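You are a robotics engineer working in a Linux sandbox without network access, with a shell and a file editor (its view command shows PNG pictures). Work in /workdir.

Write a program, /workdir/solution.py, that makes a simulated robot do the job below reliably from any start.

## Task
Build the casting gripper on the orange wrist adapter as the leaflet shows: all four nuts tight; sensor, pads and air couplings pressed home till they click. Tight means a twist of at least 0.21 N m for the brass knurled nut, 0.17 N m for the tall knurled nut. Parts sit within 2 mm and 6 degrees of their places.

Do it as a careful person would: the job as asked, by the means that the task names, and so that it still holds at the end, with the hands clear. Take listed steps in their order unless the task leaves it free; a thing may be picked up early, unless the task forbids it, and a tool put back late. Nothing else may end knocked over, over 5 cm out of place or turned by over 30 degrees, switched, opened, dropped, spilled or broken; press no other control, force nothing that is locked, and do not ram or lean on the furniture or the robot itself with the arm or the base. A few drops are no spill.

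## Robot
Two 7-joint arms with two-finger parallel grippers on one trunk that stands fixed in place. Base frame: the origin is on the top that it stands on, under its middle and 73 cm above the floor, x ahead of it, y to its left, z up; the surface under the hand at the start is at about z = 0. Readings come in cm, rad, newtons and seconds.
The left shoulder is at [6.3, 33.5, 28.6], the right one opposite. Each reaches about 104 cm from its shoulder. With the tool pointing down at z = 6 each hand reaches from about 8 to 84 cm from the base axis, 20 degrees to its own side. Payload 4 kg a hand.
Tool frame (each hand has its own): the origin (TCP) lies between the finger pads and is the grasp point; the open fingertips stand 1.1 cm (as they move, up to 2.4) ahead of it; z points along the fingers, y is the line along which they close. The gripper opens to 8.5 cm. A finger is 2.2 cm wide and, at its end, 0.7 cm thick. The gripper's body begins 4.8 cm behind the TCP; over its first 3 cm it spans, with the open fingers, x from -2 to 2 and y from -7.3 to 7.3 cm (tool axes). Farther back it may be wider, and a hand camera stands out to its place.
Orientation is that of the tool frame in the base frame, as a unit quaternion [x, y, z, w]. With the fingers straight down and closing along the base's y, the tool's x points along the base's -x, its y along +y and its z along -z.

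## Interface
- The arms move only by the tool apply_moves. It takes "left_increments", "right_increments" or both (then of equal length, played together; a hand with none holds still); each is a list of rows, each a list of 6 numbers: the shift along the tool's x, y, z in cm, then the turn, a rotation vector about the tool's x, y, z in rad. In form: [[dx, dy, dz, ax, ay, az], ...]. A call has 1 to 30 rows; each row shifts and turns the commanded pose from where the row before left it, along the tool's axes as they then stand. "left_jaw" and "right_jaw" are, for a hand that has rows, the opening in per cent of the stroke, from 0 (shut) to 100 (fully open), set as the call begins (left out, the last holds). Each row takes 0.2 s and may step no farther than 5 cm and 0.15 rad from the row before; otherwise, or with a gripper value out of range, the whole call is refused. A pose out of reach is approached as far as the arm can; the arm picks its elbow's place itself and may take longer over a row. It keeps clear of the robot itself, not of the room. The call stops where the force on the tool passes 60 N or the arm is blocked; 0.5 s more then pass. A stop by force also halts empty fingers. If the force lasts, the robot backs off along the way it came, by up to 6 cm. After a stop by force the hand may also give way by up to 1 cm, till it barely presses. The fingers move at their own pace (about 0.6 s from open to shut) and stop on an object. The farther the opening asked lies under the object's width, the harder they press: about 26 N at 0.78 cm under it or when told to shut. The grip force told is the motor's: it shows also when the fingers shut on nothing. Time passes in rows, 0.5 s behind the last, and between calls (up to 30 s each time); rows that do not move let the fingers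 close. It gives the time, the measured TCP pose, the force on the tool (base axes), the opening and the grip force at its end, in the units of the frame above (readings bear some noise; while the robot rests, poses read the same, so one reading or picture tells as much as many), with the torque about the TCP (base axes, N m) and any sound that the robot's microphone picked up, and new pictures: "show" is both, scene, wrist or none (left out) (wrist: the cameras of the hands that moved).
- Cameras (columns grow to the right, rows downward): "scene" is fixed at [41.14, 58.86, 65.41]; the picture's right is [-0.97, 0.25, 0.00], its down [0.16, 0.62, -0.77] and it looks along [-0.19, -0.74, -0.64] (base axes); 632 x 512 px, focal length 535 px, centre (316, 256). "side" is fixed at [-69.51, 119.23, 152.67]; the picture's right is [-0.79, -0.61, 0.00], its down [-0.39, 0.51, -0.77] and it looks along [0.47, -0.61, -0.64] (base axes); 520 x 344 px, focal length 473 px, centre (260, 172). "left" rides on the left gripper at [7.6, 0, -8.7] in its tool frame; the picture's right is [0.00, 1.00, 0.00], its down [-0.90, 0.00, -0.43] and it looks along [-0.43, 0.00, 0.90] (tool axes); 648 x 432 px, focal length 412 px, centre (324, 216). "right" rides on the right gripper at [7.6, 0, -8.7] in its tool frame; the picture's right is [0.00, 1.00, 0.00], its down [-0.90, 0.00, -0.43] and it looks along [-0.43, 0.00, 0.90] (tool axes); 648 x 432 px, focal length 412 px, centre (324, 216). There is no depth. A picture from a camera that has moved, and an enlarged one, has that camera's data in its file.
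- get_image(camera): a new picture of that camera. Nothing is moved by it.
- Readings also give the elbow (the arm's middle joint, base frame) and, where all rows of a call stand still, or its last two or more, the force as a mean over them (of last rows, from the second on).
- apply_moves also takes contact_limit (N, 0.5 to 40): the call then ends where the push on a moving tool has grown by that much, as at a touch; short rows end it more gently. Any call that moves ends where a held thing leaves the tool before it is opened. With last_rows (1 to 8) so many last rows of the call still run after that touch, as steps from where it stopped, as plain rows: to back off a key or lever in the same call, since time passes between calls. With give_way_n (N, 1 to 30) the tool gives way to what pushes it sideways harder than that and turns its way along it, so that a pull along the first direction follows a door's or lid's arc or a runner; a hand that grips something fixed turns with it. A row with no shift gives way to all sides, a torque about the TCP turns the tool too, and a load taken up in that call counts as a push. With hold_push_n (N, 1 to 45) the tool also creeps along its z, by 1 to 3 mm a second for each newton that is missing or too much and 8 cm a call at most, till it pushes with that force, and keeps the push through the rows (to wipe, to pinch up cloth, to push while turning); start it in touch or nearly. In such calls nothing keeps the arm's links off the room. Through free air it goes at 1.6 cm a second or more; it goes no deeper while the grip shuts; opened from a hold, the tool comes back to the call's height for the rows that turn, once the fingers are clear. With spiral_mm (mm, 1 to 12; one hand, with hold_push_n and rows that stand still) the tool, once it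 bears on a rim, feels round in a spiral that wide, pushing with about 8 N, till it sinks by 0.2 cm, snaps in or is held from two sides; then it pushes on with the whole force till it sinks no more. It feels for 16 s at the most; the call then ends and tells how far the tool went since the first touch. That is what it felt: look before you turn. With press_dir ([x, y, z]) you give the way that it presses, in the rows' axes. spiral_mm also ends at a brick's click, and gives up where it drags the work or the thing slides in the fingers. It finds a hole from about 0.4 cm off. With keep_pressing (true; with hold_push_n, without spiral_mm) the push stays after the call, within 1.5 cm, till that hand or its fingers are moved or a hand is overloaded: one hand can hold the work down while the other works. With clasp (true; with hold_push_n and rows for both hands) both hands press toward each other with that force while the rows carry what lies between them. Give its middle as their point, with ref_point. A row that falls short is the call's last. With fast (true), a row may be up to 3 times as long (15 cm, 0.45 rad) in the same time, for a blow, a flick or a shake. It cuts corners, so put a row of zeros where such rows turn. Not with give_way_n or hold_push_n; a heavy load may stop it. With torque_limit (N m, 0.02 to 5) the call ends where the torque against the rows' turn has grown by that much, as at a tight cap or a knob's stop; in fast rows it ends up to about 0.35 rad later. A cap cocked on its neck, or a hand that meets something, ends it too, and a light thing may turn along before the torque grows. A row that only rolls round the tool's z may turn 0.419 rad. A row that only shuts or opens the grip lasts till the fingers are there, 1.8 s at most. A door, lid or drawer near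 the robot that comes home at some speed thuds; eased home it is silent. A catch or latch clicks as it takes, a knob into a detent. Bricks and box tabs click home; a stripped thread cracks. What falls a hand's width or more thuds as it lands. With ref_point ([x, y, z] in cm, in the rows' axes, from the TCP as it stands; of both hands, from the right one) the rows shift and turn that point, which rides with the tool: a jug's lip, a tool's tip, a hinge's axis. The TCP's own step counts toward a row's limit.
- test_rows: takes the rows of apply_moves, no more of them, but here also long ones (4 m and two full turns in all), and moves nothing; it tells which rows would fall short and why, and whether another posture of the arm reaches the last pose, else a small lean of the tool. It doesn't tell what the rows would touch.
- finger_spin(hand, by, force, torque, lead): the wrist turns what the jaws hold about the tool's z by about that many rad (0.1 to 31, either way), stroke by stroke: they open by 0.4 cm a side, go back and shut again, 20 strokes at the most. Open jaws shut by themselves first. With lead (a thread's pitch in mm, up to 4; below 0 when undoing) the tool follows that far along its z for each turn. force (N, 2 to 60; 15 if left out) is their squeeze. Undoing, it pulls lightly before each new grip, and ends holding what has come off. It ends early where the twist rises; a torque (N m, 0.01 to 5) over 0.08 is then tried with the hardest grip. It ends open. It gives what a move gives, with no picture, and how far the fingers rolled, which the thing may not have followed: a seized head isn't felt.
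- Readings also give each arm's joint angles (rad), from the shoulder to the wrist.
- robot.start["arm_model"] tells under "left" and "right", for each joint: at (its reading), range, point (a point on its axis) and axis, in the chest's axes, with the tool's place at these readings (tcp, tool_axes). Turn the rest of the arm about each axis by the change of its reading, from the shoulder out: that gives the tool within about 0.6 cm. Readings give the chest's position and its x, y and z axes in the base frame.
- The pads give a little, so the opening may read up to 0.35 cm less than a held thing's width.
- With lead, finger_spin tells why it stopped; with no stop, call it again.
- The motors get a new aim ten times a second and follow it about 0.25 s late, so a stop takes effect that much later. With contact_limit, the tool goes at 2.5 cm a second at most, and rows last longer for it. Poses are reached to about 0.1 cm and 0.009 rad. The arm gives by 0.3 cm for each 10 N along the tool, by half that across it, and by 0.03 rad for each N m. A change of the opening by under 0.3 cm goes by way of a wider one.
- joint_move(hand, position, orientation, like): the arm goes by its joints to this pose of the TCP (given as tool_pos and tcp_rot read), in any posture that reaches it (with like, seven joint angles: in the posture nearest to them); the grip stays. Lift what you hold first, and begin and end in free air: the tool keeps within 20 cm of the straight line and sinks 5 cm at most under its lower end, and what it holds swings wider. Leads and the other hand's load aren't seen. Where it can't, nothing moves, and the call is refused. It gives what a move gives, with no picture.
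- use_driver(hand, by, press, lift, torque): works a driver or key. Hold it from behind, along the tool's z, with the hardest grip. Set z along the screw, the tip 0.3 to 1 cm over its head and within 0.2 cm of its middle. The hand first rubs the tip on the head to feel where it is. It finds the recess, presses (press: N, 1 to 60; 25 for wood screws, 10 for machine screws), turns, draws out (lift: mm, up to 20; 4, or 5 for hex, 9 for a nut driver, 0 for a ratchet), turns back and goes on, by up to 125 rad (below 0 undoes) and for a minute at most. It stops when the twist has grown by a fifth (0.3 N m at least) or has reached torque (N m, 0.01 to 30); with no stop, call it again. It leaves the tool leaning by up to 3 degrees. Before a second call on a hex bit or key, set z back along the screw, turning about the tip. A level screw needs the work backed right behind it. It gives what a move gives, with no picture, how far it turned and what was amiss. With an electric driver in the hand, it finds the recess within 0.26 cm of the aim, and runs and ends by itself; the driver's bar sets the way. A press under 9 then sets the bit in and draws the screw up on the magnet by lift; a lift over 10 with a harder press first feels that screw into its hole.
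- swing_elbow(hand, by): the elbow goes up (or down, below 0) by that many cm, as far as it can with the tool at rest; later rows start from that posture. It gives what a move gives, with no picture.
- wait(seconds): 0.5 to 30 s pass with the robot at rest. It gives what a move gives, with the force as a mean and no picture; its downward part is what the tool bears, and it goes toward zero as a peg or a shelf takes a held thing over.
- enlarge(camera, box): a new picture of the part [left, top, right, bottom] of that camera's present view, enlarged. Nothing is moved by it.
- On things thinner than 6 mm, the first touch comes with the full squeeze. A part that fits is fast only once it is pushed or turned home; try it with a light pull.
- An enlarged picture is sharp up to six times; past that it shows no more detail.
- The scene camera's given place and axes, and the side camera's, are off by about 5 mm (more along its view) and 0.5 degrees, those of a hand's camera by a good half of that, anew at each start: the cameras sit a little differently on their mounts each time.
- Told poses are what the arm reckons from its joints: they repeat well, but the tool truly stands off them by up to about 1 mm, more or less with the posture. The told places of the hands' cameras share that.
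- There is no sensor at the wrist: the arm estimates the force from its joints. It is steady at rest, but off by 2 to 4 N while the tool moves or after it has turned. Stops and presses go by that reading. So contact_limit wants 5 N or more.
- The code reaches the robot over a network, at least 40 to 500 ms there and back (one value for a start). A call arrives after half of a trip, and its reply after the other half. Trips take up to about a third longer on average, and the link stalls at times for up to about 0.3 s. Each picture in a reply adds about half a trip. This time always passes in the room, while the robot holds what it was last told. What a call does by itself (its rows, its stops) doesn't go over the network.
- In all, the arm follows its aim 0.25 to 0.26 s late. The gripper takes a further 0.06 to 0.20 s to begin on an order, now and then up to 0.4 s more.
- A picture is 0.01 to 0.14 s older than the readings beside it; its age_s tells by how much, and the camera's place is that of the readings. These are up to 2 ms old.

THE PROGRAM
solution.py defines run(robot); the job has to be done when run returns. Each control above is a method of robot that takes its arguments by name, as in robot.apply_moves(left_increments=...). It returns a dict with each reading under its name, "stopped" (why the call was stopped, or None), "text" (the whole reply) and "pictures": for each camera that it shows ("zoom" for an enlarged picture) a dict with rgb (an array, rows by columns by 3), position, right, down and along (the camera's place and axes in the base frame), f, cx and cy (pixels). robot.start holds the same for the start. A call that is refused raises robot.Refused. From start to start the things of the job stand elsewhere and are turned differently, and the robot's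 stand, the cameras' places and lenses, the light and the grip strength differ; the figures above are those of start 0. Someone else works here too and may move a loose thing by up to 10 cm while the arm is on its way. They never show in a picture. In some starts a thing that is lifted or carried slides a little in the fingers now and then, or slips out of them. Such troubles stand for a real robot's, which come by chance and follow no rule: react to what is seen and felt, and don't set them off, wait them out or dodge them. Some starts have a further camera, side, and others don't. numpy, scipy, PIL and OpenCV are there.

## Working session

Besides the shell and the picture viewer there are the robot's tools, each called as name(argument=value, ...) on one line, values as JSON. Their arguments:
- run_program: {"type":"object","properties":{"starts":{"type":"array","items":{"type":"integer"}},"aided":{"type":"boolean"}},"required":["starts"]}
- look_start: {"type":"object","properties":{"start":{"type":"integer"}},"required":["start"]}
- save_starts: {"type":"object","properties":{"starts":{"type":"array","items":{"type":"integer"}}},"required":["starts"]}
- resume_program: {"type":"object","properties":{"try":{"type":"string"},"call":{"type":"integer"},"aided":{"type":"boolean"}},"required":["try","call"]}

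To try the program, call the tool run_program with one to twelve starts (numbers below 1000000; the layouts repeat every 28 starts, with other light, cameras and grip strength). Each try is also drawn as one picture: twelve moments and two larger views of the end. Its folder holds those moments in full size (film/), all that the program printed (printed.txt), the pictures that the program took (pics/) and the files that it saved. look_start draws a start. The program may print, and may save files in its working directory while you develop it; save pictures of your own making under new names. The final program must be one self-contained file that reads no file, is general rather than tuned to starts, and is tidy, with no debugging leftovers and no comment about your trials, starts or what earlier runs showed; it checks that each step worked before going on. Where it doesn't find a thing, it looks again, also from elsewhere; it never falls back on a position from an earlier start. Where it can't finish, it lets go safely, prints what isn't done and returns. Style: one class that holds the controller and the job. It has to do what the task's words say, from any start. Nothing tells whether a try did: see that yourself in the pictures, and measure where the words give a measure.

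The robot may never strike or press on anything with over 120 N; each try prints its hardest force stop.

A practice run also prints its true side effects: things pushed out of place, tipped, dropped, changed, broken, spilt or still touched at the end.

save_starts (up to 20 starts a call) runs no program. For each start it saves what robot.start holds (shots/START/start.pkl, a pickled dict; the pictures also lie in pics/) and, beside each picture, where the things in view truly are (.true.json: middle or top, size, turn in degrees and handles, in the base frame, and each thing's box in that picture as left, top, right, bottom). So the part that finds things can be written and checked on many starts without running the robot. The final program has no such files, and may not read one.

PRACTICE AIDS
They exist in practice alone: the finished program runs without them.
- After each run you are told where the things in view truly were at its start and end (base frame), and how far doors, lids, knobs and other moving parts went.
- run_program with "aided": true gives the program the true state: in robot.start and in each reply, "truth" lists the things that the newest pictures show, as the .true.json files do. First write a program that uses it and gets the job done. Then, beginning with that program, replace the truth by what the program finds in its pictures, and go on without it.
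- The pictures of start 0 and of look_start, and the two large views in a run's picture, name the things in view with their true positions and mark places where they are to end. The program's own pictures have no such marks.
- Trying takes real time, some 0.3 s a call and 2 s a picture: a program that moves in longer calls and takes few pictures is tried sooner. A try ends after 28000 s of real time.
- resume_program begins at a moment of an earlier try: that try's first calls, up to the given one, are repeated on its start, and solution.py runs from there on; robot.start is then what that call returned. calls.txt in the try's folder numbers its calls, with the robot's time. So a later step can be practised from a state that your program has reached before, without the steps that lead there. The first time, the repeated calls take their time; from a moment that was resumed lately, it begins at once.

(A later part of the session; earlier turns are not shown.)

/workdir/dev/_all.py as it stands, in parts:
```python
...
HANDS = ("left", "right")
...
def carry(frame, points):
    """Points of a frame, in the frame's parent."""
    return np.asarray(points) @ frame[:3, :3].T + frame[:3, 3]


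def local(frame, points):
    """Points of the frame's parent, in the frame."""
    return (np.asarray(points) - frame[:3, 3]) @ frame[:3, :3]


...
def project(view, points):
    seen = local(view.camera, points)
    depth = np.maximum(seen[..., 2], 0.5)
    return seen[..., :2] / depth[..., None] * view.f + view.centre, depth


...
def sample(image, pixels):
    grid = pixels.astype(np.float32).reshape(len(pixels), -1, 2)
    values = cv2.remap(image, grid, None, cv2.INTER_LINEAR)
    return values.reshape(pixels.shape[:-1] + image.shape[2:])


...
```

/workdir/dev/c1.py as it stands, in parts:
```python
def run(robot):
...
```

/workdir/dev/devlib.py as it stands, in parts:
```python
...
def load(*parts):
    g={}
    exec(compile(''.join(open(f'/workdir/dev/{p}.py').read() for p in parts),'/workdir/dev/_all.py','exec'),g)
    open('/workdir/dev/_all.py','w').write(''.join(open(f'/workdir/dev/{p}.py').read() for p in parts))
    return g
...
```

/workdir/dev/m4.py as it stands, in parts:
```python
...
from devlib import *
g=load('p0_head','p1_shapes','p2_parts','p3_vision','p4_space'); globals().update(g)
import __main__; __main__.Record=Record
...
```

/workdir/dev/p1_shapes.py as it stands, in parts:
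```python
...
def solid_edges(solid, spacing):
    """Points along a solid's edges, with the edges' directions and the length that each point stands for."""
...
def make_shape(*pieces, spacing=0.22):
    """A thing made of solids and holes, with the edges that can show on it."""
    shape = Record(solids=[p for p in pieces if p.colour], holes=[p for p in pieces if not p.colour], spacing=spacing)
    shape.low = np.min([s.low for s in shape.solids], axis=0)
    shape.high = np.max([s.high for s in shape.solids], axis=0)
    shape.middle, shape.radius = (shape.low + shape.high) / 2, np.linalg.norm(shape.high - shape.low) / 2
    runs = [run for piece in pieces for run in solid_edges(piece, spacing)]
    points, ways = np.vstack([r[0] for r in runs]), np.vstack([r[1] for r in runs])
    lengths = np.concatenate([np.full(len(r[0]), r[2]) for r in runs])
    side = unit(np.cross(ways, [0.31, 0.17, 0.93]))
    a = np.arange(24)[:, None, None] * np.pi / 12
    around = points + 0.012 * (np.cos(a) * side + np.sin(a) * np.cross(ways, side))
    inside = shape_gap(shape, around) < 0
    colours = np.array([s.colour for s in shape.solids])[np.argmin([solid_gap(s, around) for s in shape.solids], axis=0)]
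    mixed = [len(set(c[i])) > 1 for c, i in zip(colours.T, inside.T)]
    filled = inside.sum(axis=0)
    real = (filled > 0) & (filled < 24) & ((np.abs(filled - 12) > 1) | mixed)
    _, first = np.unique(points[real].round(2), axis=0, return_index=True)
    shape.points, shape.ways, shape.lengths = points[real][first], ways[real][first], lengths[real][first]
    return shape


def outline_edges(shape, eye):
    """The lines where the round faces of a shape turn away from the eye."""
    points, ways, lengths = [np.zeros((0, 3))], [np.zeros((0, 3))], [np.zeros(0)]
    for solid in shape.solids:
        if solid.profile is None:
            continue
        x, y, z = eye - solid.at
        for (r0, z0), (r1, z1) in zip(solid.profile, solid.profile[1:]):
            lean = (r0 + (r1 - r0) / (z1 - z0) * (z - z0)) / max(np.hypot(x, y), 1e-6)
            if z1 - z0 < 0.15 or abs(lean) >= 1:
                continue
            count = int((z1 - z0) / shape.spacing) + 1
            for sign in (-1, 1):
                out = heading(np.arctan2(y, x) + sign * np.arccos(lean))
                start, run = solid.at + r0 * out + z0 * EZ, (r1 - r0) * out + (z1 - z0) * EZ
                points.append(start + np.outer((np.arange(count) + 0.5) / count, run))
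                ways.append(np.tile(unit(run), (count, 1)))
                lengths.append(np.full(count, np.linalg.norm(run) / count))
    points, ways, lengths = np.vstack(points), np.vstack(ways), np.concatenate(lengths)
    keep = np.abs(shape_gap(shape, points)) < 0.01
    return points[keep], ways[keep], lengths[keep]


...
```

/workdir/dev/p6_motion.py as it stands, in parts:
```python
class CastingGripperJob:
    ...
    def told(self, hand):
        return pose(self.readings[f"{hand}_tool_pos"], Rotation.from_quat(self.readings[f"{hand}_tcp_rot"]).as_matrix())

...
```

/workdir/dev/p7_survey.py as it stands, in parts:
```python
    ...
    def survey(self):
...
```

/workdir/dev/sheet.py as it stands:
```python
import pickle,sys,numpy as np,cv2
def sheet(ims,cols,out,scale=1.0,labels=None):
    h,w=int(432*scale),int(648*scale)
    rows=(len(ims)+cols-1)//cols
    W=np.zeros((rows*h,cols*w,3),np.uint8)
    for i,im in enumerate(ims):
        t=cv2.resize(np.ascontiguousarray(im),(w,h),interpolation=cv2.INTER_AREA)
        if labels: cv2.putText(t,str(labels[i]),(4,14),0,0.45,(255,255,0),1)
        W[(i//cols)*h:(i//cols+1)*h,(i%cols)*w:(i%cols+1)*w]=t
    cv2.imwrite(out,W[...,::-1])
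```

run_program(starts=[72,73,74,75,76,77,78,79,80,81,82,83], aided=true)

```text
start 72: the program ran to its end; ended at 104 s after 59 calls; force stops 0; side effects: none; picture: runs/011_start72/film.png
truly, at the start (base frame, cm): centring ring middle [42.9, -14.2, 0.6], turned -101.0 degrees; gripper body middle [7.1, -47.5, 3.2], turned 156.0 degrees; gripper finger middle [35.1, -82.6, 2.2], turned 179.0 degrees; gripper finger middle [19.6, -85.8, 2.2], turned 24.0 degrees; part sensor middle [31.0, -33.2, 1.4], turned 142.0 degrees; blue air coupling middle [38.9, -31.6, 1.7], turned -71.0 degrees; red air coupling middle [13.1, -19.6, 1.7], turned 138.0 degrees; brass knurled nut middle [35.5, -76.4, 2.5], turned -75.0 degrees; brass knurled nut middle [19.3, -60.5, 1.0], turned 102.0 degrees; tall knurled nut middle [39.3, -49.0, 1.9], turned -42.0 degrees; tall knurled nut middle [40.8, -63.9, 1.9], turned -44.0 degrees; nylon finger pad middle [27.1, -9.0, 1.1], turned -37.0 degrees; nylon finger pad middle [20.0, -35.8, 1.1], turned -122.0 degrees; parts board middle [28.8, -73.5, 0.8], turned -90.0 degrees; pump rotor middle [38.8, 4.0, 3.7], turned 90.0 degrees; knurled pump nut middle [32.3, 2.5, 2.8], turned 90.0 degrees
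truly, at the end (base frame, cm): centring ring middle [42.9, -14.2, 0.6], turned -101.0 degrees; gripper body middle [7.1, -47.5, 3.2], turned 156.0 degrees; gripper finger middle [35.1, -82.6, 2.2], turned 179.0 degrees; gripper finger middle [19.6, -85.8, 2.2], turned 24.0 degrees; part sensor middle [31.0, -33.2, 1.4], turned 142.0 degrees; blue air coupling middle [38.9, -31.6, 1.7], turned -71.0 degrees; red air coupling middle [13.1, -19.6, 1.7], turned 138.0 degrees; brass knurled nut middle [35.5, -76.4, 2.5], turned -75.0 degrees; brass knurled nut middle [19.3, -60.5, 1.0], turned 102.0 degrees; tall knurled nut middle [39.3, -49.0, 1.9], turned -42.0 degrees; tall knurled nut middle [40.8, -63.9, 1.9], turned -44.0 degrees; nylon finger pad middle [27.1, -9.0, 1.1], turned -37.0 degrees; nylon finger pad middle [20.0, -35.8, 1.1], turned -122.0 degrees; parts board middle [28.8, -73.5, 0.8], turned -90.0 degrees; pump liner middle [38.8, 12.0, 2.4], turned 90.0 degrees; pump flange middle [30.1, 11.0, 2.4], turned -90.0 degrees
26 103.5

start 73: the program ran to its end; ended at 110 s after 62 calls; force stops 0; side effects: none; picture: runs/011_start73/film.png
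truly, at the start (base frame, cm): centring ring middle [16.4, -12.1, 0.6], turned -53.0 degrees; gripper body middle [23.9, -28.5, 3.2], turned -89.0 degrees; gripper finger middle [18.3, -67.4, 3.1], turned 134.0 degrees; gripper finger middle [14.4, -56.0, 3.7], turned 86.0 degrees; part sensor middle [46.8, -16.7, 1.4], turned -111.0 degrees; blue air coupling middle [45.5, 9.0, 1.7], turned 4.0 degrees; red air coupling middle [48.4, 2.3, 1.7], turned -70.0 degrees; brass knurled nut middle [44.6, -42.5, 1.0], turned 64.0 degrees; tall knurled nut middle [39.3, -55.4, 1.9], turned 33.0 degrees; tall knurled nut middle [42.1, -26.2, 2.7], turned 78.0 degrees; nylon finger pad middle [30.3, -9.2, 2.6], turned -176.0 degrees; nylon finger pad middle [15.8, -26.0, 1.1], turned 46.0 degrees; leaflet middle [62.0, -21.6, 13.3], turned -92.0 degrees; parts board middle [33.4, -2.0, 0.8], turned -87.0 degrees; parts board middle [24.9, -54.3, 0.8], turned -69.0 degrees; knurled pump nut middle [37.3, 22.5, 2.8], turned 90.0 degrees
truly, at the end (base frame, cm): centring ring middle [16.4, -12.1, 0.6], turned -53.0 degrees; gripper body middle [23.9, -28.5, 3.2], turned -89.0 degrees; part sensor middle [46.8, -16.7, 1.4], turned -111.0 degrees; blue air coupling middle [45.5, 9.0, 1.7], turned 4.0 degrees; red air coupling middle [48.4, 2.3, 1.7], turned -70.0 degrees; brass knurled nut middle [44.6, -42.5, 1.0], turned 64.0 degrees; tall knurled nut middle [39.3, -55.4, 1.9], turned 33.0 degrees; tall knurled nut middle [42.1, -26.2, 2.7], turned 78.0 degrees; nylon finger pad middle [30.3, -9.2, 2.6], turned -176.0 degrees; nylon finger pad middle [15.8, -26.0, 1.1], turned 46.0 degrees; knurled pump nut middle [37.3, 22.5, 2.8], turned 90.0 degrees; pump rotor middle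 [43.8, 24.0, 3.7], turned 90.0 degrees; parts board middle [33.4, -2.0, 0.8], turned -87.0 degrees; knurled pump nut middle [31.3, 22.5, 2.8], turned 90.0 degrees; parts board middle [33.8, 28.0, 0.8], turned -90.0 degrees; pump liner middle [43.8, 32.0, 2.4], turned 90.0 degrees
28 108.8

start 74: the program ran to its end; ended at 107 s after 60 calls; force stops 0; side effects: none; picture: runs/011_start74/film.png
truly, at the start (base frame, cm): centring ring middle [35.9, -32.9, 0.6], turned 133.0 degrees; gripper body middle [10.6, -62.0, 3.2], turned -88.0 degrees; gripper finger middle [37.5, -37.3, 2.2], turned 12.0 degrees; gripper finger middle [24.8, -60.8, 2.2], turned 79.0 degrees; part sensor middle [39.3, -45.1, 1.4], turned -16.0 degrees; blue air coupling middle [6.9, -45.8, 1.7], turned 72.0 degrees; red air coupling middle [41.6, -12.4, 1.7], turned -17.0 degrees; brass knurled nut middle [32.4, -71.7, 2.5], turned -151.0 degrees; brass knurled nut middle [20.0, -62.5, 1.0], turned 0.0 degrees; tall knurled nut middle [29.9, -86.4, 1.9], turned -21.0 degrees; tall knurled nut middle [45.9, -70.8, 1.9], turned -5.0 degrees; nylon finger pad middle [22.7, -8.5, 1.1], turned 154.0 degrees; nylon finger pad middle [18.6, -54.1, 1.1], turned -151.0 degrees; pump rotor middle [38.8, 4.0, 3.7], turned 90.0 degrees; parts board middle [28.8, -73.5, 0.8], turned -90.0 degrees; knurled pump nut middle [32.3, 2.5, 2.8], turned 90.0 degrees
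truly, at the end (base frame, cm): centring ring middle [35.9, -32.9, 0.6], turned 133.0 degrees; gripper body middle [10.6, -62.0, 3.2], turned -88.0 degrees; gripper finger middle [37.5, -37.3, 2.2], turned 12.0 degrees; gripper finger middle [24.8, -60.8, 2.2], turned 79.0 degrees; part sensor middle [39.3, -45.1, 1.4], turned -16.0 degrees; blue air coupling middle [6.9, -45.8, 1.7], turned 72.0 degrees; red air coupling middle [41.6, -12.4, 1.7], turned -17.0 degrees; brass knurled nut middle [32.4, -71.7, 2.5], turned -151.0 degrees; brass knurled nut middle [20.0, -62.5, 1.0], turned 0.0 degrees; tall knurled nut middle [29.9, -86.4, 1.9], turned -21.0 degrees; tall knurled nut middle [45.9, -70.8, 1.9], turned -5.0 degrees; nylon finger pad middle [22.7, -8.5, 1.1], turned 154.0 degrees; nylon finger pad middle [18.6, -54.1, 1.1], turned -151.0 degrees; pump rotor middle [38.8, 4.0, 3.7], turned 90.0 degrees; knurled pump nut middle [32.3, 2.5, 2.8], turned 90.0 degrees; parts board middle [28.8, -73.5, 0.8], turned -90.0 degrees
26 106.8

start 75: the program ran to its end; ended at 109 s after 66 calls; force stops 0; side effects: none; picture: runs/011_start75/film.png
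truly, at the start (base frame, cm): centring ring middle [39.7, -11.1, 0.6], turned -74.0 degrees; gripper body middle [10.4, -52.4, 3.2], turned -127.0 degrees; gripper finger middle [32.4, -85.5, 2.2], turned -120.0 degrees; gripper finger middle [28.1, -62.1, 2.2], turned 87.0 degrees; part sensor middle [44.6, -36.1, 1.4], turned -111.0 degrees; blue air coupling middle [19.5, -34.1, 1.7], turned 13.0 degrees; red air coupling middle [9.0, -25.6, 1.7], turned 67.0 degrees; brass knurled nut middle [43.7, -58.0, 1.0], turned -64.0 degrees; brass knurled nut middle [19.4, -70.2, 1.3], turned 92.0 degrees; tall knurled nut middle [47.3, -74.8, 1.0], turned -173.0 degrees; tall knurled nut middle [7.5, -79.3, 1.0], turned -79.0 degrees; nylon finger pad middle [19.5, -22.6, 1.1], turned 152.0 degrees; nylon finger pad middle [40.5, -33.8, 1.1], turned 31.0 degrees; parts board middle [33.8, -73.5, 0.8], turned -90.0 degrees; pump rotor middle [43.8, 4.0, 3.7], turned 90.0 degrees; knurled pump nut middle [37.3, 2.5, 2.8], turned 90.0 degrees
truly, at the end (base frame, cm): centring ring middle [39.7, -11.1, 0.6], turned -74.0 degrees; gripper body middle [10.4, -52.4, 3.2], turned -127.0 degrees; gripper finger middle [32.4, -85.5, 2.2], turned -120.0 degrees; gripper finger middle [28.1, -62.1, 2.2], turned 87.0 degrees; part sensor middle [44.6, -36.1, 1.4], turned -111.0 degrees; blue air coupling middle [19.5, -34.1, 1.7], turned 13.0 degrees; red air coupling middle [9.0, -25.6, 1.7], turned 67.0 degrees; brass knurled nut middle [43.7, -58.0, 1.0], turned -64.0 degrees; brass knurled nut middle [19.4, -70.2, 1.3], turned 92.0 degrees; tall knurled nut middle [47.3, -74.8, 1.0], turned -173.0 degrees; tall knurled nut middle [7.5, -79.3, 1.0], turned -79.0 degrees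; nylon finger pad middle [19.5, -22.6, 1.1], turned 152.0 degrees; nylon finger pad middle [40.5, -33.8, 1.1], turned 31.0 degrees; parts board middle [33.8, -73.5, 0.8], turned -90.0 degrees; pump flange middle [35.2, 11.0, 2.4], turned -90.0 degrees; valve piston middle [23.8, 13.5, 3.6], turned 90.0 degrees
28 108.4

start 76: the program ran to its end; ended at 89 s after 58 calls; force stops 0; side effects: none; picture: runs/011_start76/film.png
truly, at the start (base frame, cm): centring ring middle [36.9, -25.0, 2.1], turned 122.0 degrees; gripper body middle [12.2, -67.4, 3.2], turned -13.0 degrees; gripper finger middle [37.0, -97.9, 1.2], turned -10.0 degrees; gripper finger middle [45.8, -66.5, 2.2], turned 85.0 degrees; part sensor middle [36.7, -42.2, 1.4], turned -31.0 degrees; blue air coupling middle [19.6, -52.6, 1.7], turned -69.0 degrees; red air coupling middle [16.7, -33.9, 2.2], turned -132.0 degrees; brass knurled nut middle [42.6, -55.5, 1.8], turned -4.0 degrees; brass knurled nut middle [24.8, -55.0, 1.0], turned -132.0 degrees; tall knurled nut middle [13.2, -53.9, 1.9], turned -113.0 degrees; tall knurled nut middle [14.1, -81.7, 1.9], turned 28.0 degrees; nylon finger pad middle [21.5, -19.9, 1.1], turned -11.0 degrees; nylon finger pad middle [42.8, -45.9, 1.1], turned 167.0 degrees; pump rotor middle [43.8, -6.0, 3.7], turned 90.0 degrees; knurled pump nut middle [37.3, -7.5, 2.8], turned 90.0 degrees; pump liner middle [43.8, 2.0, 2.4], turned 90.0 degrees
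truly, at the end (base frame, cm): centring ring middle [36.9, -25.0, 2.1], turned 122.0 degrees; gripper body middle [12.2, -67.4, 3.2], turned -13.0 degrees; gripper finger middle [37.0, -97.9, 1.2], turned -10.0 degrees; gripper finger middle [45.8, -66.5, 2.2], turned 85.0 degrees; part sensor middle [36.7, -42.2, 1.4], turned -31.0 degrees; blue air coupling middle [19.6, -52.6, 1.7], turned -69.0 degrees; red air coupling middle [16.7, -33.9, 2.2], turned -132.0 degrees; brass knurled nut middle [42.6, -55.5, 1.8], turned -4.0 degrees; brass knurled nut middle [24.8, -55.0, 1.0], turned -132.0 degrees; tall knurled nut middle [13.2, -53.9, 1.9], turned -113.0 degrees; tall knurled nut middle [14.1, -81.7, 1.9], turned 28.0 degrees; nylon finger pad middle [21.5, -19.9, 1.1], turned -11.0 degrees; nylon finger pad middle [42.8, -45.9, 1.1], turned 167.0 degrees; parts board middle [32.5, -86.4, 0.8], turned -89.0 degrees; leaflet middle [63.7, 29.0, 13.3], turned -90.0 degrees; pump liner middle [43.8, 2.0, 2.4], turned 90.0 degrees
26 88.2

start 77: the program ran to its end; ended at 98 s after 61 calls; force stops 0; side effects: none; picture: runs/011_start77/film.png
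truly, at the start (base frame, cm): centring ring middle [36.8, 13.3, 2.1], turned 3.0 degrees; gripper body middle [9.5, -15.0, 3.2], turned 149.0 degrees; gripper finger middle [37.2, -44.6, 3.7], turned -93.0 degrees; gripper finger middle [46.8, -44.8, 2.2], turned 158.0 degrees; part sensor middle [15.0, -3.4, 1.4], turned 80.0 degrees; blue air coupling middle [40.5, -2.6, 1.7], turned -74.0 degrees; red air coupling middle [29.8, -3.6, 1.7], turned -36.0 degrees; brass knurled nut middle [42.5, -53.3, 1.2], turned 100.0 degrees; brass knurled nut middle [14.5, -39.2, 1.0], turned 31.0 degrees; tall knurled nut middle [43.9, -35.8, 1.9], turned -86.0 degrees; tall knurled nut middle [25.8, -28.5, 1.9], turned -70.0 degrees; nylon finger pad middle [19.7, 6.1, 1.1], turned 168.0 degrees; nylon finger pad middle [17.8, 18.4, 1.1], turned 92.0 degrees; parts board middle [31.5, -44.7, 0.8], turned -89.0 degrees; leaflet middle [59.0, -19.2, 13.3], turned -92.0 degrees; parts board middle [34.7, 8.9, 0.8], turned -90.0 degrees
truly, at the end (base frame, cm): centring ring middle [36.8, 13.3, 2.1], turned 3.0 degrees; gripper body middle [9.5, -15.0, 3.2], turned 149.0 degrees; gripper finger middle [37.2, -44.6, 3.7], turned -93.0 degrees; gripper finger middle [46.8, -44.8, 2.2], turned 158.0 degrees; part sensor middle [15.0, -3.4, 1.4], turned 80.0 degrees; blue air coupling middle [40.5, -2.6, 1.7], turned -74.0 degrees; red air coupling middle [29.8, -3.6, 1.7], turned -36.0 degrees; brass knurled nut middle [42.5, -53.3, 1.2], turned 100.0 degrees; brass knurled nut middle [14.5, -39.2, 1.0], turned 31.0 degrees; tall knurled nut middle [43.9, -35.8, 1.9], turned -86.0 degrees; tall knurled nut middle [25.8, -28.5, 1.9], turned -70.0 degrees; nylon finger pad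 middle [19.7, 6.1, 1.1], turned 168.0 degrees; nylon finger pad middle [17.8, 18.4, 1.1], turned 92.0 degrees; knurled valve cap middle [23.8, 33.0, 2.8], turned 90.0 degrees; knurled pump nut middle [31.3, 32.5, 2.8], turned 90.0 degrees; parts board middle [34.7, 8.9, 0.8], turned -90.0 degrees
28 97.1

start 78: the program ran to its end; ended at 116 s after 62 calls; force stops 0; side effects: none; picture: runs/011_start78/film.png
truly, at the start (base frame, cm): centring ring middle [40.5, -16.3, 2.1], turned -55.0 degrees; gripper body middle [19.9, -48.4, 3.2], turned 89.0 degrees; gripper finger middle [12.7, -53.1, 2.2], turned 130.0 degrees; gripper finger middle [29.1, -68.9, 3.4], turned -125.0 degrees; part sensor middle [53.1, -17.0, 1.4], turned -15.0 degrees; blue air coupling middle [41.6, -10.3, 1.7], turned -149.0 degrees; red air coupling middle [36.9, -33.0, 1.7], turned 131.0 degrees; brass knurled nut middle [48.0, -71.9, 1.0], turned 169.0 degrees; brass knurled nut middle [40.3, -80.4, 2.5], turned 78.0 degrees; tall knurled nut middle [26.7, -83.5, 3.4], turned -26.0 degrees; tall knurled nut middle [27.9, -57.3, 1.9], turned -162.0 degrees; nylon finger pad middle [35.4, -12.8, 1.1], turned 9.0 degrees; nylon finger pad middle [26.0, -31.2, 1.1], turned -41.0 degrees; knurled pump nut middle [37.3, 2.5, 2.8], turned 90.0 degrees; pump rotor middle [43.8, 4.0, 3.7], turned 90.0 degrees; knurled pump nut middle [31.3, 2.5, 2.8], turned 90.0 degrees
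truly, at the end (base frame, cm): centring ring middle [40.5, -16.3, 2.1], turned -55.0 degrees; gripper body middle [19.9, -48.4, 3.2], turned 89.0 degrees; gripper finger middle [12.7, -53.1, 2.2], turned 130.0 degrees; gripper finger middle [29.1, -68.9, 3.4], turned -125.0 degrees; part sensor middle [53.1, -17.0, 1.4], turned -15.0 degrees; blue air coupling middle [41.6, -10.3, 1.7], turned -149.0 degrees; red air coupling middle [36.9, -33.0, 1.7], turned 131.0 degrees; brass knurled nut middle [48.0, -71.9, 1.0], turned 169.0 degrees; brass knurled nut middle [40.3, -80.4, 2.5], turned 78.0 degrees; tall knurled nut middle [26.7, -83.5, 3.4], turned -26.0 degrees; tall knurled nut middle [27.9, -57.3, 1.9], turned -162.0 degrees; nylon finger pad middle [35.4, -12.8, 1.1], turned 9.0 degrees; nylon finger pad middle [26.0, -31.2, 1.1], turned -41.0 degrees; parts board middle [31.6, -78.1, 0.8], turned -98.0 degrees; pump flange middle [35.1, 11.0, 2.4], turned -90.0 degrees; valve piston middle [23.8, 13.5, 3.6], turned 90.0 degrees
27 114.9

start 79: the program ran to its end; ended at 86 s after 58 calls; force stops 0; side effects: none; picture: runs/011_start79/film.png
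truly, at the start (base frame, cm): centring ring middle [41.5, -25.1, 2.1], turned -139.0 degrees; gripper body middle [23.2, -52.4, 3.2], turned -89.0 degrees; gripper finger middle [18.8, -70.2, 2.2], turned 151.0 degrees; gripper finger middle [30.4, -71.7, 3.7], turned -155.0 degrees; part sensor middle [30.5, -18.9, 1.9], turned -166.0 degrees; blue air coupling middle [53.4, -27.9, 1.7], turned -76.0 degrees; red air coupling middle [41.0, -38.6, 1.7], turned 80.0 degrees; brass knurled nut middle [25.0, -89.4, 1.0], turned 3.0 degrees; brass knurled nut middle [25.3, -77.1, 2.5], turned 69.0 degrees; tall knurled nut middle [46.3, -68.6, 1.0], turned 114.0 degrees; tall knurled nut middle [48.4, -81.1, 1.9], turned 65.0 degrees; nylon finger pad middle [18.0, -40.1, 1.1], turned -14.0 degrees; nylon finger pad middle [17.1, -53.5, 1.1], turned -128.0 degrees; pump rotor middle [43.8, -1.0, 3.7], turned 90.0 degrees; knurled pump nut middle [37.3, -2.5, 2.8], turned 90.0 degrees; pump liner middle [43.8, 7.0, 2.4], turned 90.0 degrees
truly, at the end (base frame, cm): centring ring middle [41.5, -25.1, 2.1], turned -139.0 degrees; gripper body middle [23.2, -52.4, 3.2], turned -89.0 degrees; gripper finger middle [18.8, -70.2, 2.2], turned 151.0 degrees; gripper finger middle [30.4, -71.7, 3.7], turned -155.0 degrees; part sensor middle [30.5, -18.9, 1.9], turned -166.0 degrees; blue air coupling middle [53.4, -27.9, 1.7], turned -76.0 degrees; red air coupling middle [41.0, -38.6, 1.7], turned 80.0 degrees; brass knurled nut middle [25.0, -89.4, 1.0], turned 3.0 degrees; brass knurled nut middle [25.3, -77.1, 2.5], turned 69.0 degrees; tall knurled nut middle [46.3, -68.6, 1.0], turned 114.0 degrees; tall knurled nut middle [48.4, -81.1, 1.9], turned 65.0 degrees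; nylon finger pad middle [18.0, -40.1, 1.1], turned -14.0 degrees; nylon finger pad middle [17.1, -53.5, 1.1], turned -128.0 degrees; parts board middle [33.8, -78.5, 0.8], turned -90.0 degrees; parts board middle [33.8, 3.0, 0.8], turned -90.0 degrees; leaflet middle [63.7, 34.0, 13.3], turned -90.0 degrees
26 85.8

start 80: the program ran to its end; ended at 80 s after 60 calls; force stops 0; side effects: none; picture: runs/011_start80/film.png
truly, at the start (base frame, cm): gripper body middle [17.8, -2.9, 3.2], turned -88.0 degrees; gripper finger middle [9.9, -16.6, 2.2], turned 105.0 degrees; gripper finger middle [19.3, -42.2, 2.2], turned -115.0 degrees; part sensor middle [11.4, -7.3, 1.4], turned -95.0 degrees; blue air coupling middle [6.4, 25.2, 1.7], turned 161.0 degrees; red air coupling middle [25.9, 35.8, 1.7], turned 157.0 degrees; brass knurled nut middle [11.2, -2.8, 1.0], turned 96.0 degrees; brass knurled nut middle [44.9, -32.7, 1.0], turned -51.0 degrees; tall knurled nut middle [25.5, -9.9, 2.7], turned 164.0 degrees; tall knurled nut middle [35.4, -20.1, 1.9], turned -96.0 degrees; nylon finger pad middle [39.5, 12.3, 1.1], turned -64.0 degrees; nylon finger pad middle [25.6, 6.9, 1.1], turned -166.0 degrees; pump rotor middle [38.8, 49.0, 3.7], turned 90.0 degrees; leaflet middle [54.5, 0.5, 13.3], turned -96.0 degrees; knurled pump nut middle [32.3, 47.5, 2.8], turned 90.0 degrees; parts board middle [28.8, 22.5, 0.8], turned -90.0 degrees
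truly, at the end (base frame, cm): centring ring middle [14.2, 28.0, 0.6], turned -123.0 degrees; gripper body middle [17.8, -2.9, 3.2], turned -88.0 degrees; gripper finger middle [9.9, -16.6, 2.2], turned 105.0 degrees; gripper finger middle [19.3, -42.2, 2.2], turned -115.0 degrees; part sensor middle [11.4, -7.3, 1.4], turned -95.0 degrees; blue air coupling middle [6.4, 25.2, 1.7], turned 161.0 degrees; red air coupling middle [25.9, 35.8, 1.7], turned 157.0 degrees; brass knurled nut middle [11.2, -2.8, 1.0], turned 96.0 degrees; brass knurled nut middle [44.9, -32.7, 1.0], turned -51.0 degrees; tall knurled nut middle [25.5, -9.9, 2.7], turned 164.0 degrees; tall knurled nut middle [35.4, -20.1, 1.9], turned -96.0 degrees; nylon finger pad middle [39.5, 12.3, 1.1], turned -64.0 degrees; nylon finger pad middle [25.6, 6.9, 1.1], turned -166.0 degrees; parts board middle [28.0, -28.1, 0.8], turned -93.0 degrees
27 80.0

start 81: the program ran to its end; ended at 122 s after 66 calls; force stops 0; side effects: none; picture: runs/011_start81/film.png
truly, at the start (base frame, cm): centring ring middle [35.3, 41.1, 2.1], turned -6.0 degrees; gripper body middle [14.8, 6.7, 3.2], turned -95.0 degrees; gripper finger middle [34.1, -9.0, 3.7], turned -8.0 degrees; gripper finger middle [43.6, -23.7, 1.8], turned -89.0 degrees; part sensor middle [7.6, 23.4, 1.4], turned 112.0 degrees; blue air coupling middle [47.9, 29.5, 1.7], turned -111.0 degrees; red air coupling middle [38.5, 19.2, 1.7], turned -85.0 degrees; brass knurled nut middle [12.9, -14.7, 1.0], turned 16.0 degrees; brass knurled nut middle [39.9, -2.2, 1.0], turned -86.0 degrees; tall knurled nut middle [23.1, -4.5, 1.9], turned 113.0 degrees; tall knurled nut middle [39.0, -14.7, 3.4], turned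 168.0 degrees; nylon finger pad middle [22.6, 43.0, 1.2], turned 20.0 degrees; nylon finger pad middle [35.6, 0.4, 1.9], turned 177.0 degrees; leaflet middle [55.3, -2.4, 13.3], turned -92.0 degrees; parts board middle [29.2, -16.4, 0.8], turned -88.0 degrees; parts board middle [27.4, 32.8, 0.8], turned -80.0 degrees
truly, at the end (base frame, cm): centring ring middle [35.3, 41.1, 2.1], turned -6.0 degrees; gripper body middle [14.8, 6.7, 3.2], turned -95.0 degrees; gripper finger middle [34.1, -9.0, 3.7], turned -8.0 degrees; gripper finger middle [43.6, -23.7, 1.8], turned -89.0 degrees; part sensor middle [7.6, 23.4, 1.4], turned 112.0 degrees; blue air coupling middle [47.9, 29.5, 1.7], turned -111.0 degrees; red air coupling middle [38.5, 19.2, 1.7], turned -85.0 degrees; brass knurled nut middle [12.9, -14.7, 1.0], turned 16.0 degrees; brass knurled nut middle [39.9, -2.2, 1.0], turned -86.0 degrees; tall knurled nut middle [23.1, -4.5, 1.9], turned 113.0 degrees; tall knurled nut middle [39.0, -14.7, 3.4], turned 168.0 degrees; nylon finger pad middle [22.6, 43.0, 1.2], turned 20.0 degrees; nylon finger pad middle [35.6, 0.4, 1.9], turned 177.0 degrees; parts board middle [29.2, -16.4, 0.8], turned -88.0 degrees; leaflet middle [55.3, -2.4, 13.3], turned -92.0 degrees; parts board middle [27.4, 32.8, 0.8], turned -80.0 degrees
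29 120.7

start 82: the program ran to its end; ended at 99 s after 60 calls; force stops 0; side effects: none; picture: runs/011_start82/film.png
truly, at the start (base frame, cm): centring ring middle [13.5, 22.5, 0.6], turned -1.0 degrees; gripper body middle [16.6, 5.9, 3.2], turned -88.0 degrees; gripper finger middle [36.2, 1.1, 3.0], turned -141.0 degrees; gripper finger middle [25.4, -29.8, 2.2], turned -32.0 degrees; part sensor middle [31.6, 21.4, 1.4], turned -167.0 degrees; blue air coupling middle [33.4, 43.3, 1.7], turned -163.0 degrees; red air coupling middle [10.6, 8.0, 1.7], turned -45.0 degrees; brass knurled nut middle [44.0, -22.7, 1.0], turned -147.0 degrees; brass knurled nut middle [34.8, -27.4, 1.0], turned -176.0 degrees; tall knurled nut middle [12.8, -18.1, 1.9], turned 47.0 degrees; tall knurled nut middle [39.9, -13.8, 3.4], turned -76.0 degrees; nylon finger pad middle [32.2, 32.4, 2.6], turned -93.0 degrees; nylon finger pad middle [39.8, 38.1, 2.6], turned 13.0 degrees; leaflet middle [57.6, 11.3, 13.3], turned -90.0 degrees; parts board middle [28.8, -18.5, 0.8], turned -90.0 degrees; parts board middle [28.8, 32.5, 0.8], turned -90.0 degrees
truly, at the end (base frame, cm): centring ring middle [13.5, 22.5, 0.6], turned -1.0 degrees; gripper body middle [16.6, 5.9, 3.2], turned -88.0 degrees; gripper finger middle [36.2, 1.1, 3.0], turned -141.0 degrees; gripper finger middle [25.4, -29.8, 2.2], turned -32.0 degrees; part sensor middle [31.6, 21.4, 1.4], turned -167.0 degrees; blue air coupling middle [33.4, 43.3, 1.7], turned -163.0 degrees; red air coupling middle [10.6, 8.0, 1.7], turned -45.0 degrees; brass knurled nut middle [44.0, -22.7, 1.0], turned -147.0 degrees; brass knurled nut middle [34.8, -27.4, 1.0], turned -176.0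 degrees; tall knurled nut middle [12.8, -18.1, 1.9], turned 47.0 degrees; tall knurled nut middle [39.9, -13.8, 3.4], turned -76.0 degrees; nylon finger pad middle [32.2, 32.4, 2.6], turned -93.0 degrees; nylon finger pad middle [39.8, 38.1, 2.6], turned 13.0 degrees; parts board middle [28.8, -18.5, 0.8], turned -90.0 degrees; knurled valve cap middle [18.8, 58.0, 2.8], turned 90.0 degrees; knurled pump nut middle [26.3, 57.5, 2.8], turned 90.0 degrees
27 98.9

start 83: the program ran to its end; ended at 89 s after 63 calls; force stops 0; side effects: none; picture: runs/011_start83/film.png
truly, at the start (base frame, cm): centring ring middle [34.5, -12.7, 2.1], turned 98.0 degrees; gripper body middle [25.6, -35.4, 3.3], turned 85.0 degrees; gripper finger middle [28.0, -72.0, 2.2], turned -142.0 degrees; gripper finger middle [40.8, -43.3, 2.2], turned 177.0 degrees; part sensor middle [41.1, -16.5, 1.4], turned -86.0 degrees; blue air coupling middle [26.8, 9.4, 1.7], turned -76.0 degrees; red air coupling middle [46.5, -33.4, 1.7], turned 129.0 degrees; brass knurled nut middle [12.3, -54.6, 1.2], turned 91.0 degrees; brass knurled nut middle [17.8, -46.4, 1.0], turned -7.0 degrees; tall knurled nut middle [35.8, -66.3, 1.9], turned -65.0 degrees; tall knurled nut middle [41.9, -36.6, 2.7], turned 133.0 degrees; nylon finger pad middle [22.1, -17.2, 1.1], turned -160.0 degrees; nylon finger pad middle [41.0, 3.2, 1.1], turned -6.0 degrees; parts board middle [29.8, -57.8, 0.8], turned -89.0 degrees; leaflet middle [59.7, -38.7, 13.3], turned -91.0 degrees; knurled pump nut middle [37.3, 17.5, 2.8], turned 90.0 degrees
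truly, at the end (base frame, cm): centring ring middle [34.5, -12.7, 2.1], turned 98.0 degrees; gripper body middle [25.6, -35.4, 3.3], turned 85.0 degrees; gripper finger middle [28.0, -72.0, 2.2], turned -142.0 degrees; gripper finger middle [40.8, -43.3, 2.2], turned 177.0 degrees; part sensor middle [41.1, -16.5, 1.4], turned -86.0 degrees; blue air coupling middle [26.8, 9.4, 1.7], turned -76.0 degrees; red air coupling middle [46.5, -33.4, 1.7], turned 129.0 degrees; brass knurled nut middle [12.3, -54.6, 1.2], turned 91.0 degrees; brass knurled nut middle [17.8, -46.4, 1.0], turned -7.0 degrees; tall knurled nut middle [35.8, -66.3, 1.9], turned -65.0 degrees; tall knurled nut middle [41.9, -36.6, 2.7], turned 133.0 degrees; nylon finger pad middle [22.1, -17.2, 1.1], turned -160.0 degrees; nylon finger pad middle [41.0, 3.2, 1.1], turned -6.0 degrees; parts board middle [29.8, -57.8, 0.8], turned -89.0 degrees; knurled pump nut middle [37.3, 17.5, 2.8], turned 90.0 degrees; knurled pump nut middle [31.3, 17.5, 2.8], turned 90.0 degrees
28 88.8
```

```bash
cd /workdir; ls runs/010* runs/011* -d | wc -l; cat > dev/data.py <<'EOF'
import glob,pickle,numpy as np
from types import SimpleNamespace as Record
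NAMES={'centring ring':'ring','gripper body':'body','brass knurled nut':'brass nut','part sensor':'sensor','gripper finger':'finger','tall knurled nut':'tall nut','nylon finger pad':'pad','blue air coupling':'blue coupling','red air coupling':'red coupling'}
DIRS={int(d.split('start')[1])%28:d for p in ('009','010','011') for d in glob.glob(f'/workdir/runs/{p}_*')}
def layout(g,L):
    d=pickle.load(open(DIRS[L]+'/log.pkl','rb')); E={h:Record(**e) for h,e in d['errors'].items()}; V=[]; known=[]
    for e in d['log']:
        T=e['told']; v=g['make_view'](dict(rgb=e['rgb'],position=T[:3,3],right=T[:3,0],down=T[:3,1],along=T[:3,2],f=e['f'],cx=e['centre'][0]+.5,cy=e['centre'][1]+.5),e['hand'],E[e['hand']])
        v.tool=g['shifted'](v.told@g['inverse'](g['CAMERA']),E[e['hand']].offset); v.screens=[g['thing'](g['finger_screen'](round(e['width'],1)),v.tool)]
        v.tag=e['tag']; v.joints=e['joints']; V.append(v)
        for t in e['truth']:
            if not any(k['name']==t['name'] and np.linalg.norm(np.subtract(k['centre'],t['centre']))<.5 for k in known): known.append(t)
    for t in known: t['kind']=NAMES.get(t['name'])
    return Record(survey=[v for v in V if v.tag=='survey'],close=[v for v in V if v.tag!='survey'],truth=known,parts=[t for t in known if t['kind']],adapter=d['adapter'],errors=E,start=d['start'])
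EOF
cat > /tmp/b.py <<'EOF'
import sys; sys.path.insert(0,'dev')
from devlib import *
from data import *
g=load('p0_head','p1_shapes','p2_parts','p3_vision','p4_space','p5_find'); globals().update(g)
ims=[];lab=[]
for L in range(28):
    D=layout(g,L); A=D.adapter
    rel=np.array([local(A,t['centre']) for t in D.parts])
    print(L,A[:2,3].round(2),'yaw %.4f'%np.arctan2(A[1,0],A[0,0]),len(D.parts),rel.min(0)[:2].round(),rel.max(0)[:2].round(),' '.join('%s:%d@%.1f'%(t['kind'][:4],t['tilt'],t['centre'][2]) for t in D.parts if t['tilt']>3), [np.abs(D.errors[h].offset).max().round(2) for h in HANDS])
    seen=set()
    for v in D.close:
        if v.tag['tilt']>3 and v.tag['name'] in NAMES and tuple(v.tag['centre']) not in seen:
            seen.add(tuple(v.tag['centre'])); ims.append(v.rgb[:,80:-80]); lab.append('%d T%d z%.1f'%(L,v.tag['tilt'],v.tag['centre'][2]))
print(len(ims))
n=11;w,h=170,150
W=np.zeros(((len(ims)+n-1)//n*h,n*w,3),np.uint8)
for i,im in enumerate(ims):
    t=cv2.resize(im,(w,h),interpolation=cv2.INTER_AREA); cv2.putText(t,lab[i],(2,11),0,.4,(255,255,0),1); W[i//n*h:i//n*h+h,i%n*w:i%n*w+w]=t
cv2.imwrite('/tmp/s.png',W[...,::-1])
EOF
python3 /tmp/b.py
```

```text
24
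0 [ 35.88 -17.96] yaw -0.0011 13 [-25. -37.] [ 6. 40.] bras:90@1.3 [np.float64(0.09), np.float64(0.09)]
1 [ 35.76 -27.95] yaw -0.0000 13 [-21. -38.] [15. 34.] fing:24@3.2 red :5@2.1 tall:80@1.0 pad:90@1.1 [np.float64(0.07), np.float64(0.07)]
2 [ 35.71 -47.86] yaw 0.0020 13 [-24. -33.] [ 9. 23.] fing:22@3.1 fing:22@2.5 [np.float64(0.05), np.float64(0.05)]
3 [ 35.75 -17.99] yaw -0.0006 13 [-25. -37.] [19. 35.] fing:12@2.7 [np.float64(0.1), np.float64(0.1)]
4 [30.76  7.09] yaw 0.0015 13 [-24. -39.] [13. 39.] ring:180@0.6 fing:90@1.2 [np.float64(0.09), np.float64(0.09)]
5 [ 35.86 -57.97] yaw 0.0017 13 [-24. -36.] [ 8. 42.] tall:87@1.1 [np.float64(0.06), np.float64(0.06)]
6 [ 35.81 -37.96] yaw 0.0008 13 [-22. -36.] [ 6. 43.] pad:90@1.1 [np.float64(0.04), np.float64(0.03)]
7 [ 35.86 -37.95] yaw -0.0005 13 [-26. -36.] [12. 39.] fing:19@3.1 fing:90@2.0 [np.float64(0.04), np.float64(0.16)]
8 [ 35.7  -18.13] yaw -0.0006 13 [-23. -40.] [13. 39.] fing:17@3.0 blue:87@0.9 bras:90@1.3 [np.float64(0.21), np.float64(0.11)]
9 [30.78 16.96] yaw 0.0005 13 [-22. -36.] [ 5. 41.] fing:9@2.6 [np.float64(0.06), np.float64(0.06)]
10 [30.77 -3.  ] yaw 0.0005 13 [-22. -37.] [15. 33.] fing:14@2.9 [np.float64(0.15), np.float64(0.08)]
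11 [30.78  7.05] yaw 0.0018 13 [-24. -35.] [15. 38.]  [np.float64(0.09), np.float64(0.04)]
12 [ 35.73 -27.95] yaw 0.0018 13 [-22. -37.] [13. 38.]  [np.float64(0.11), np.float64(0.23)]
13 [ 35.75 -27.89] yaw 0.0013 13 [-26. -32.] [13. 38.] ring:90@1.2 fing:17@3.0 fing:18@3.0 [np.float64(0.12), np.float64(0.12)]
14 [ 35.79 -18.06] yaw 0.0002 13 [-27. -34.] [12. 36.] fing:90@1.8 bras:90@1.3 pad:90@1.1 [np.float64(0.08), np.float64(0.08)]
15 [ 35.75 -52.9 ] yaw -0.0002 13 [-22. -35.] [18. 38.] tall:80@1.0 pad:86@1.1 pad:180@1.1 [np.float64(0.03), np.float64(0.03)]
16 [ 30.88 -47.94] yaw -0.0002 13 [-24. -38.] [12. 39.] bras:180@1.0 [np.float64(0.03), np.float64(0.03)]
17 [ 35.78 -27.91] yaw 0.0018 13 [-21. -39.] [13. 37.] fing:20@3.1 [np.float64(0.06), np.float64(0.15)]
18 [ 30.74 -47.95] yaw 0.0009 13 [-24. -38.] [15. 39.] tall:180@1.9 [np.float64(0.03), np.float64(0.07)]
19 [ 35.75 -47.98] yaw -0.0014 13 [-28. -38.] [12. 37.] bras:90@1.3 tall:80@1.0 tall:80@1.0 [np.float64(0.03), np.float64(0.07)]
20 [ 35.72 -58.  ] yaw -0.0004 13 [-24. -40.] [10. 38.] fing:90@1.2 [np.float64(0.02), np.float64(0.06)]
21 [ 35.65 -18.01] yaw 0.0019 13 [-26. -35.] [11. 36.] bras:53@1.2 [np.float64(0.11), np.float64(0.11)]
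22 [ 35.74 -48.  ] yaw 0.0001 13 [-23. -36.] [17. 38.] fing:26@3.4 pad:90@1.1 [np.float64(0.03), np.float64(0.03)]
23 [ 35.92 -52.94] yaw 0.0018 13 [-19. -36.] [18. 34.] tall:80@1.0 [np.float64(0.01), np.float64(0.07)]
24 [30.79 -2.86] yaw 0.0026 13 [-24. -39.] [14. 39.]  [np.float64(0.09), np.float64(0.09)]
25 [30.87  7.02] yaw 0.0018 13 [-23. -31.] [17. 36.] fing:74@1.8 pad:128@1.2 [np.float64(0.11), np.float64(0.07)]
26 [30.83  6.99] yaw 0.0007 13 [-20. -37.] [13. 36.]  [np.float64(0.1), np.float64(0.07)]
27 [ 35.78 -32.94] yaw -0.0006 13 [-23. -39.] [11. 42.] bras:53@1.2 [np.float64(0.14), np.float64(0.09)]
42
```

View /tmp/s.png

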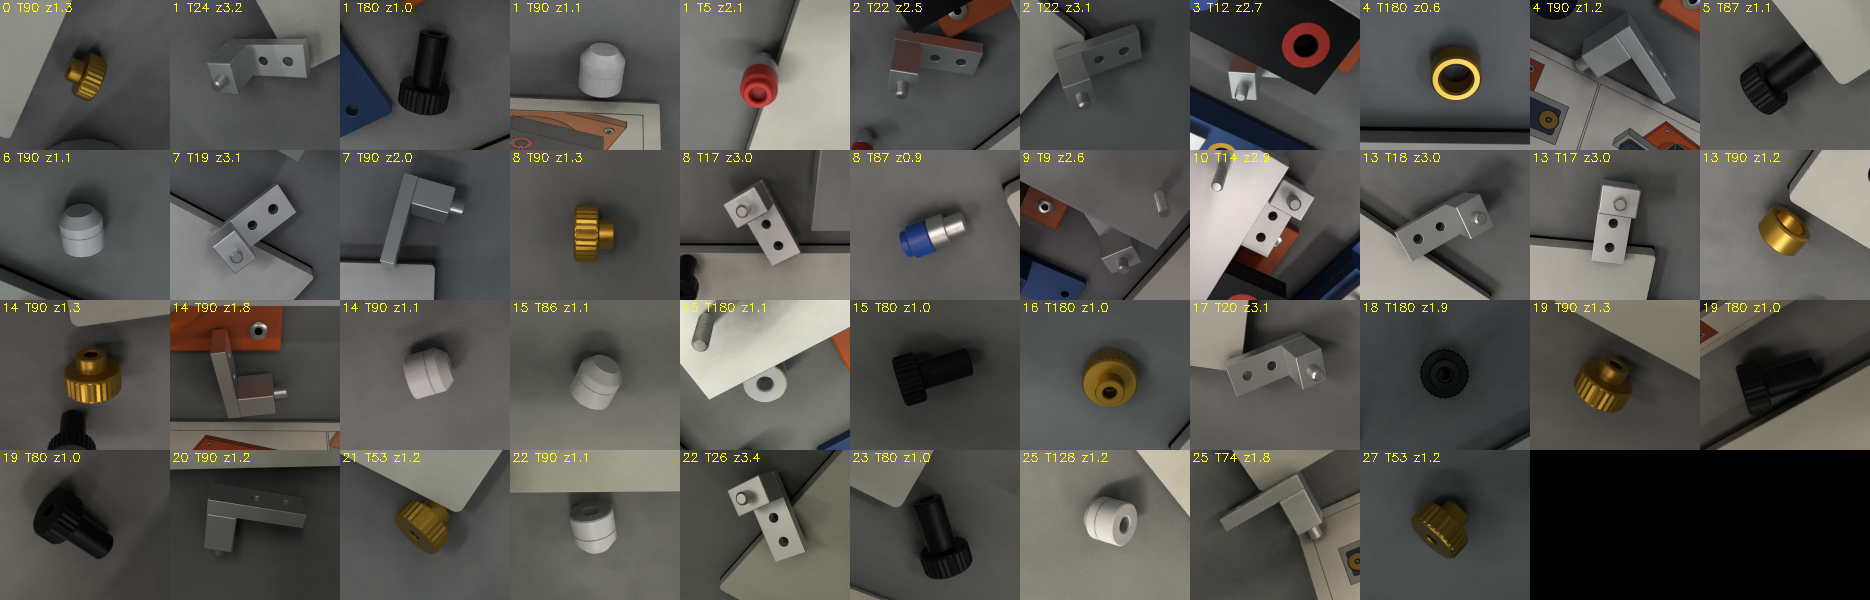

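```bash
cd /workdir
python3 - <<'EOF'
import re
s=open('dev/p1_shapes.py').read()
s=s.replace("""    runs = [run for piece in pieces for run in solid_edges(piece, spacing)]
""","""    for solid in shape.solids:
        solid.rim = np.vstack([run[0] for run in solid_edges(solid, min(spacing, 0.5))])
    runs = [run for piece in pieces for run in solid_edges(piece, spacing)]
""")
open('dev/p1_shapes.py','w').write(s)
EOF
cat > /tmp/b.py <<'EOF'
import sys; sys.path.insert(0,'dev')
from devlib import *
from data import *
g=load('p0_head','p1_shapes','p2_parts','p3_vision','p4_space','p5_find'); globals().update(g)
# bolts, and leaflet edges
D=layout(g,11); A=D.adapter
out=[]
for z in (0.83,1.3):
  for v in D.survey[1:4]+D.survey[7:10]:
    G=np.dstack(np.meshgrid(np.arange(-9,9,.06),np.arange(-10,10,.06),[z]))
    out.append(sample(v.rgb,project(v,carry(A,G))[0]))
im=np.vstack([np.hstack(out[:6]),np.hstack(out[6:])]); cv2.imwrite('/tmp/s.png',im[...,::-1]); print(im.shape)
EOF
python3 /tmp/b.py
```

```text
(668, 1800, 3)
```

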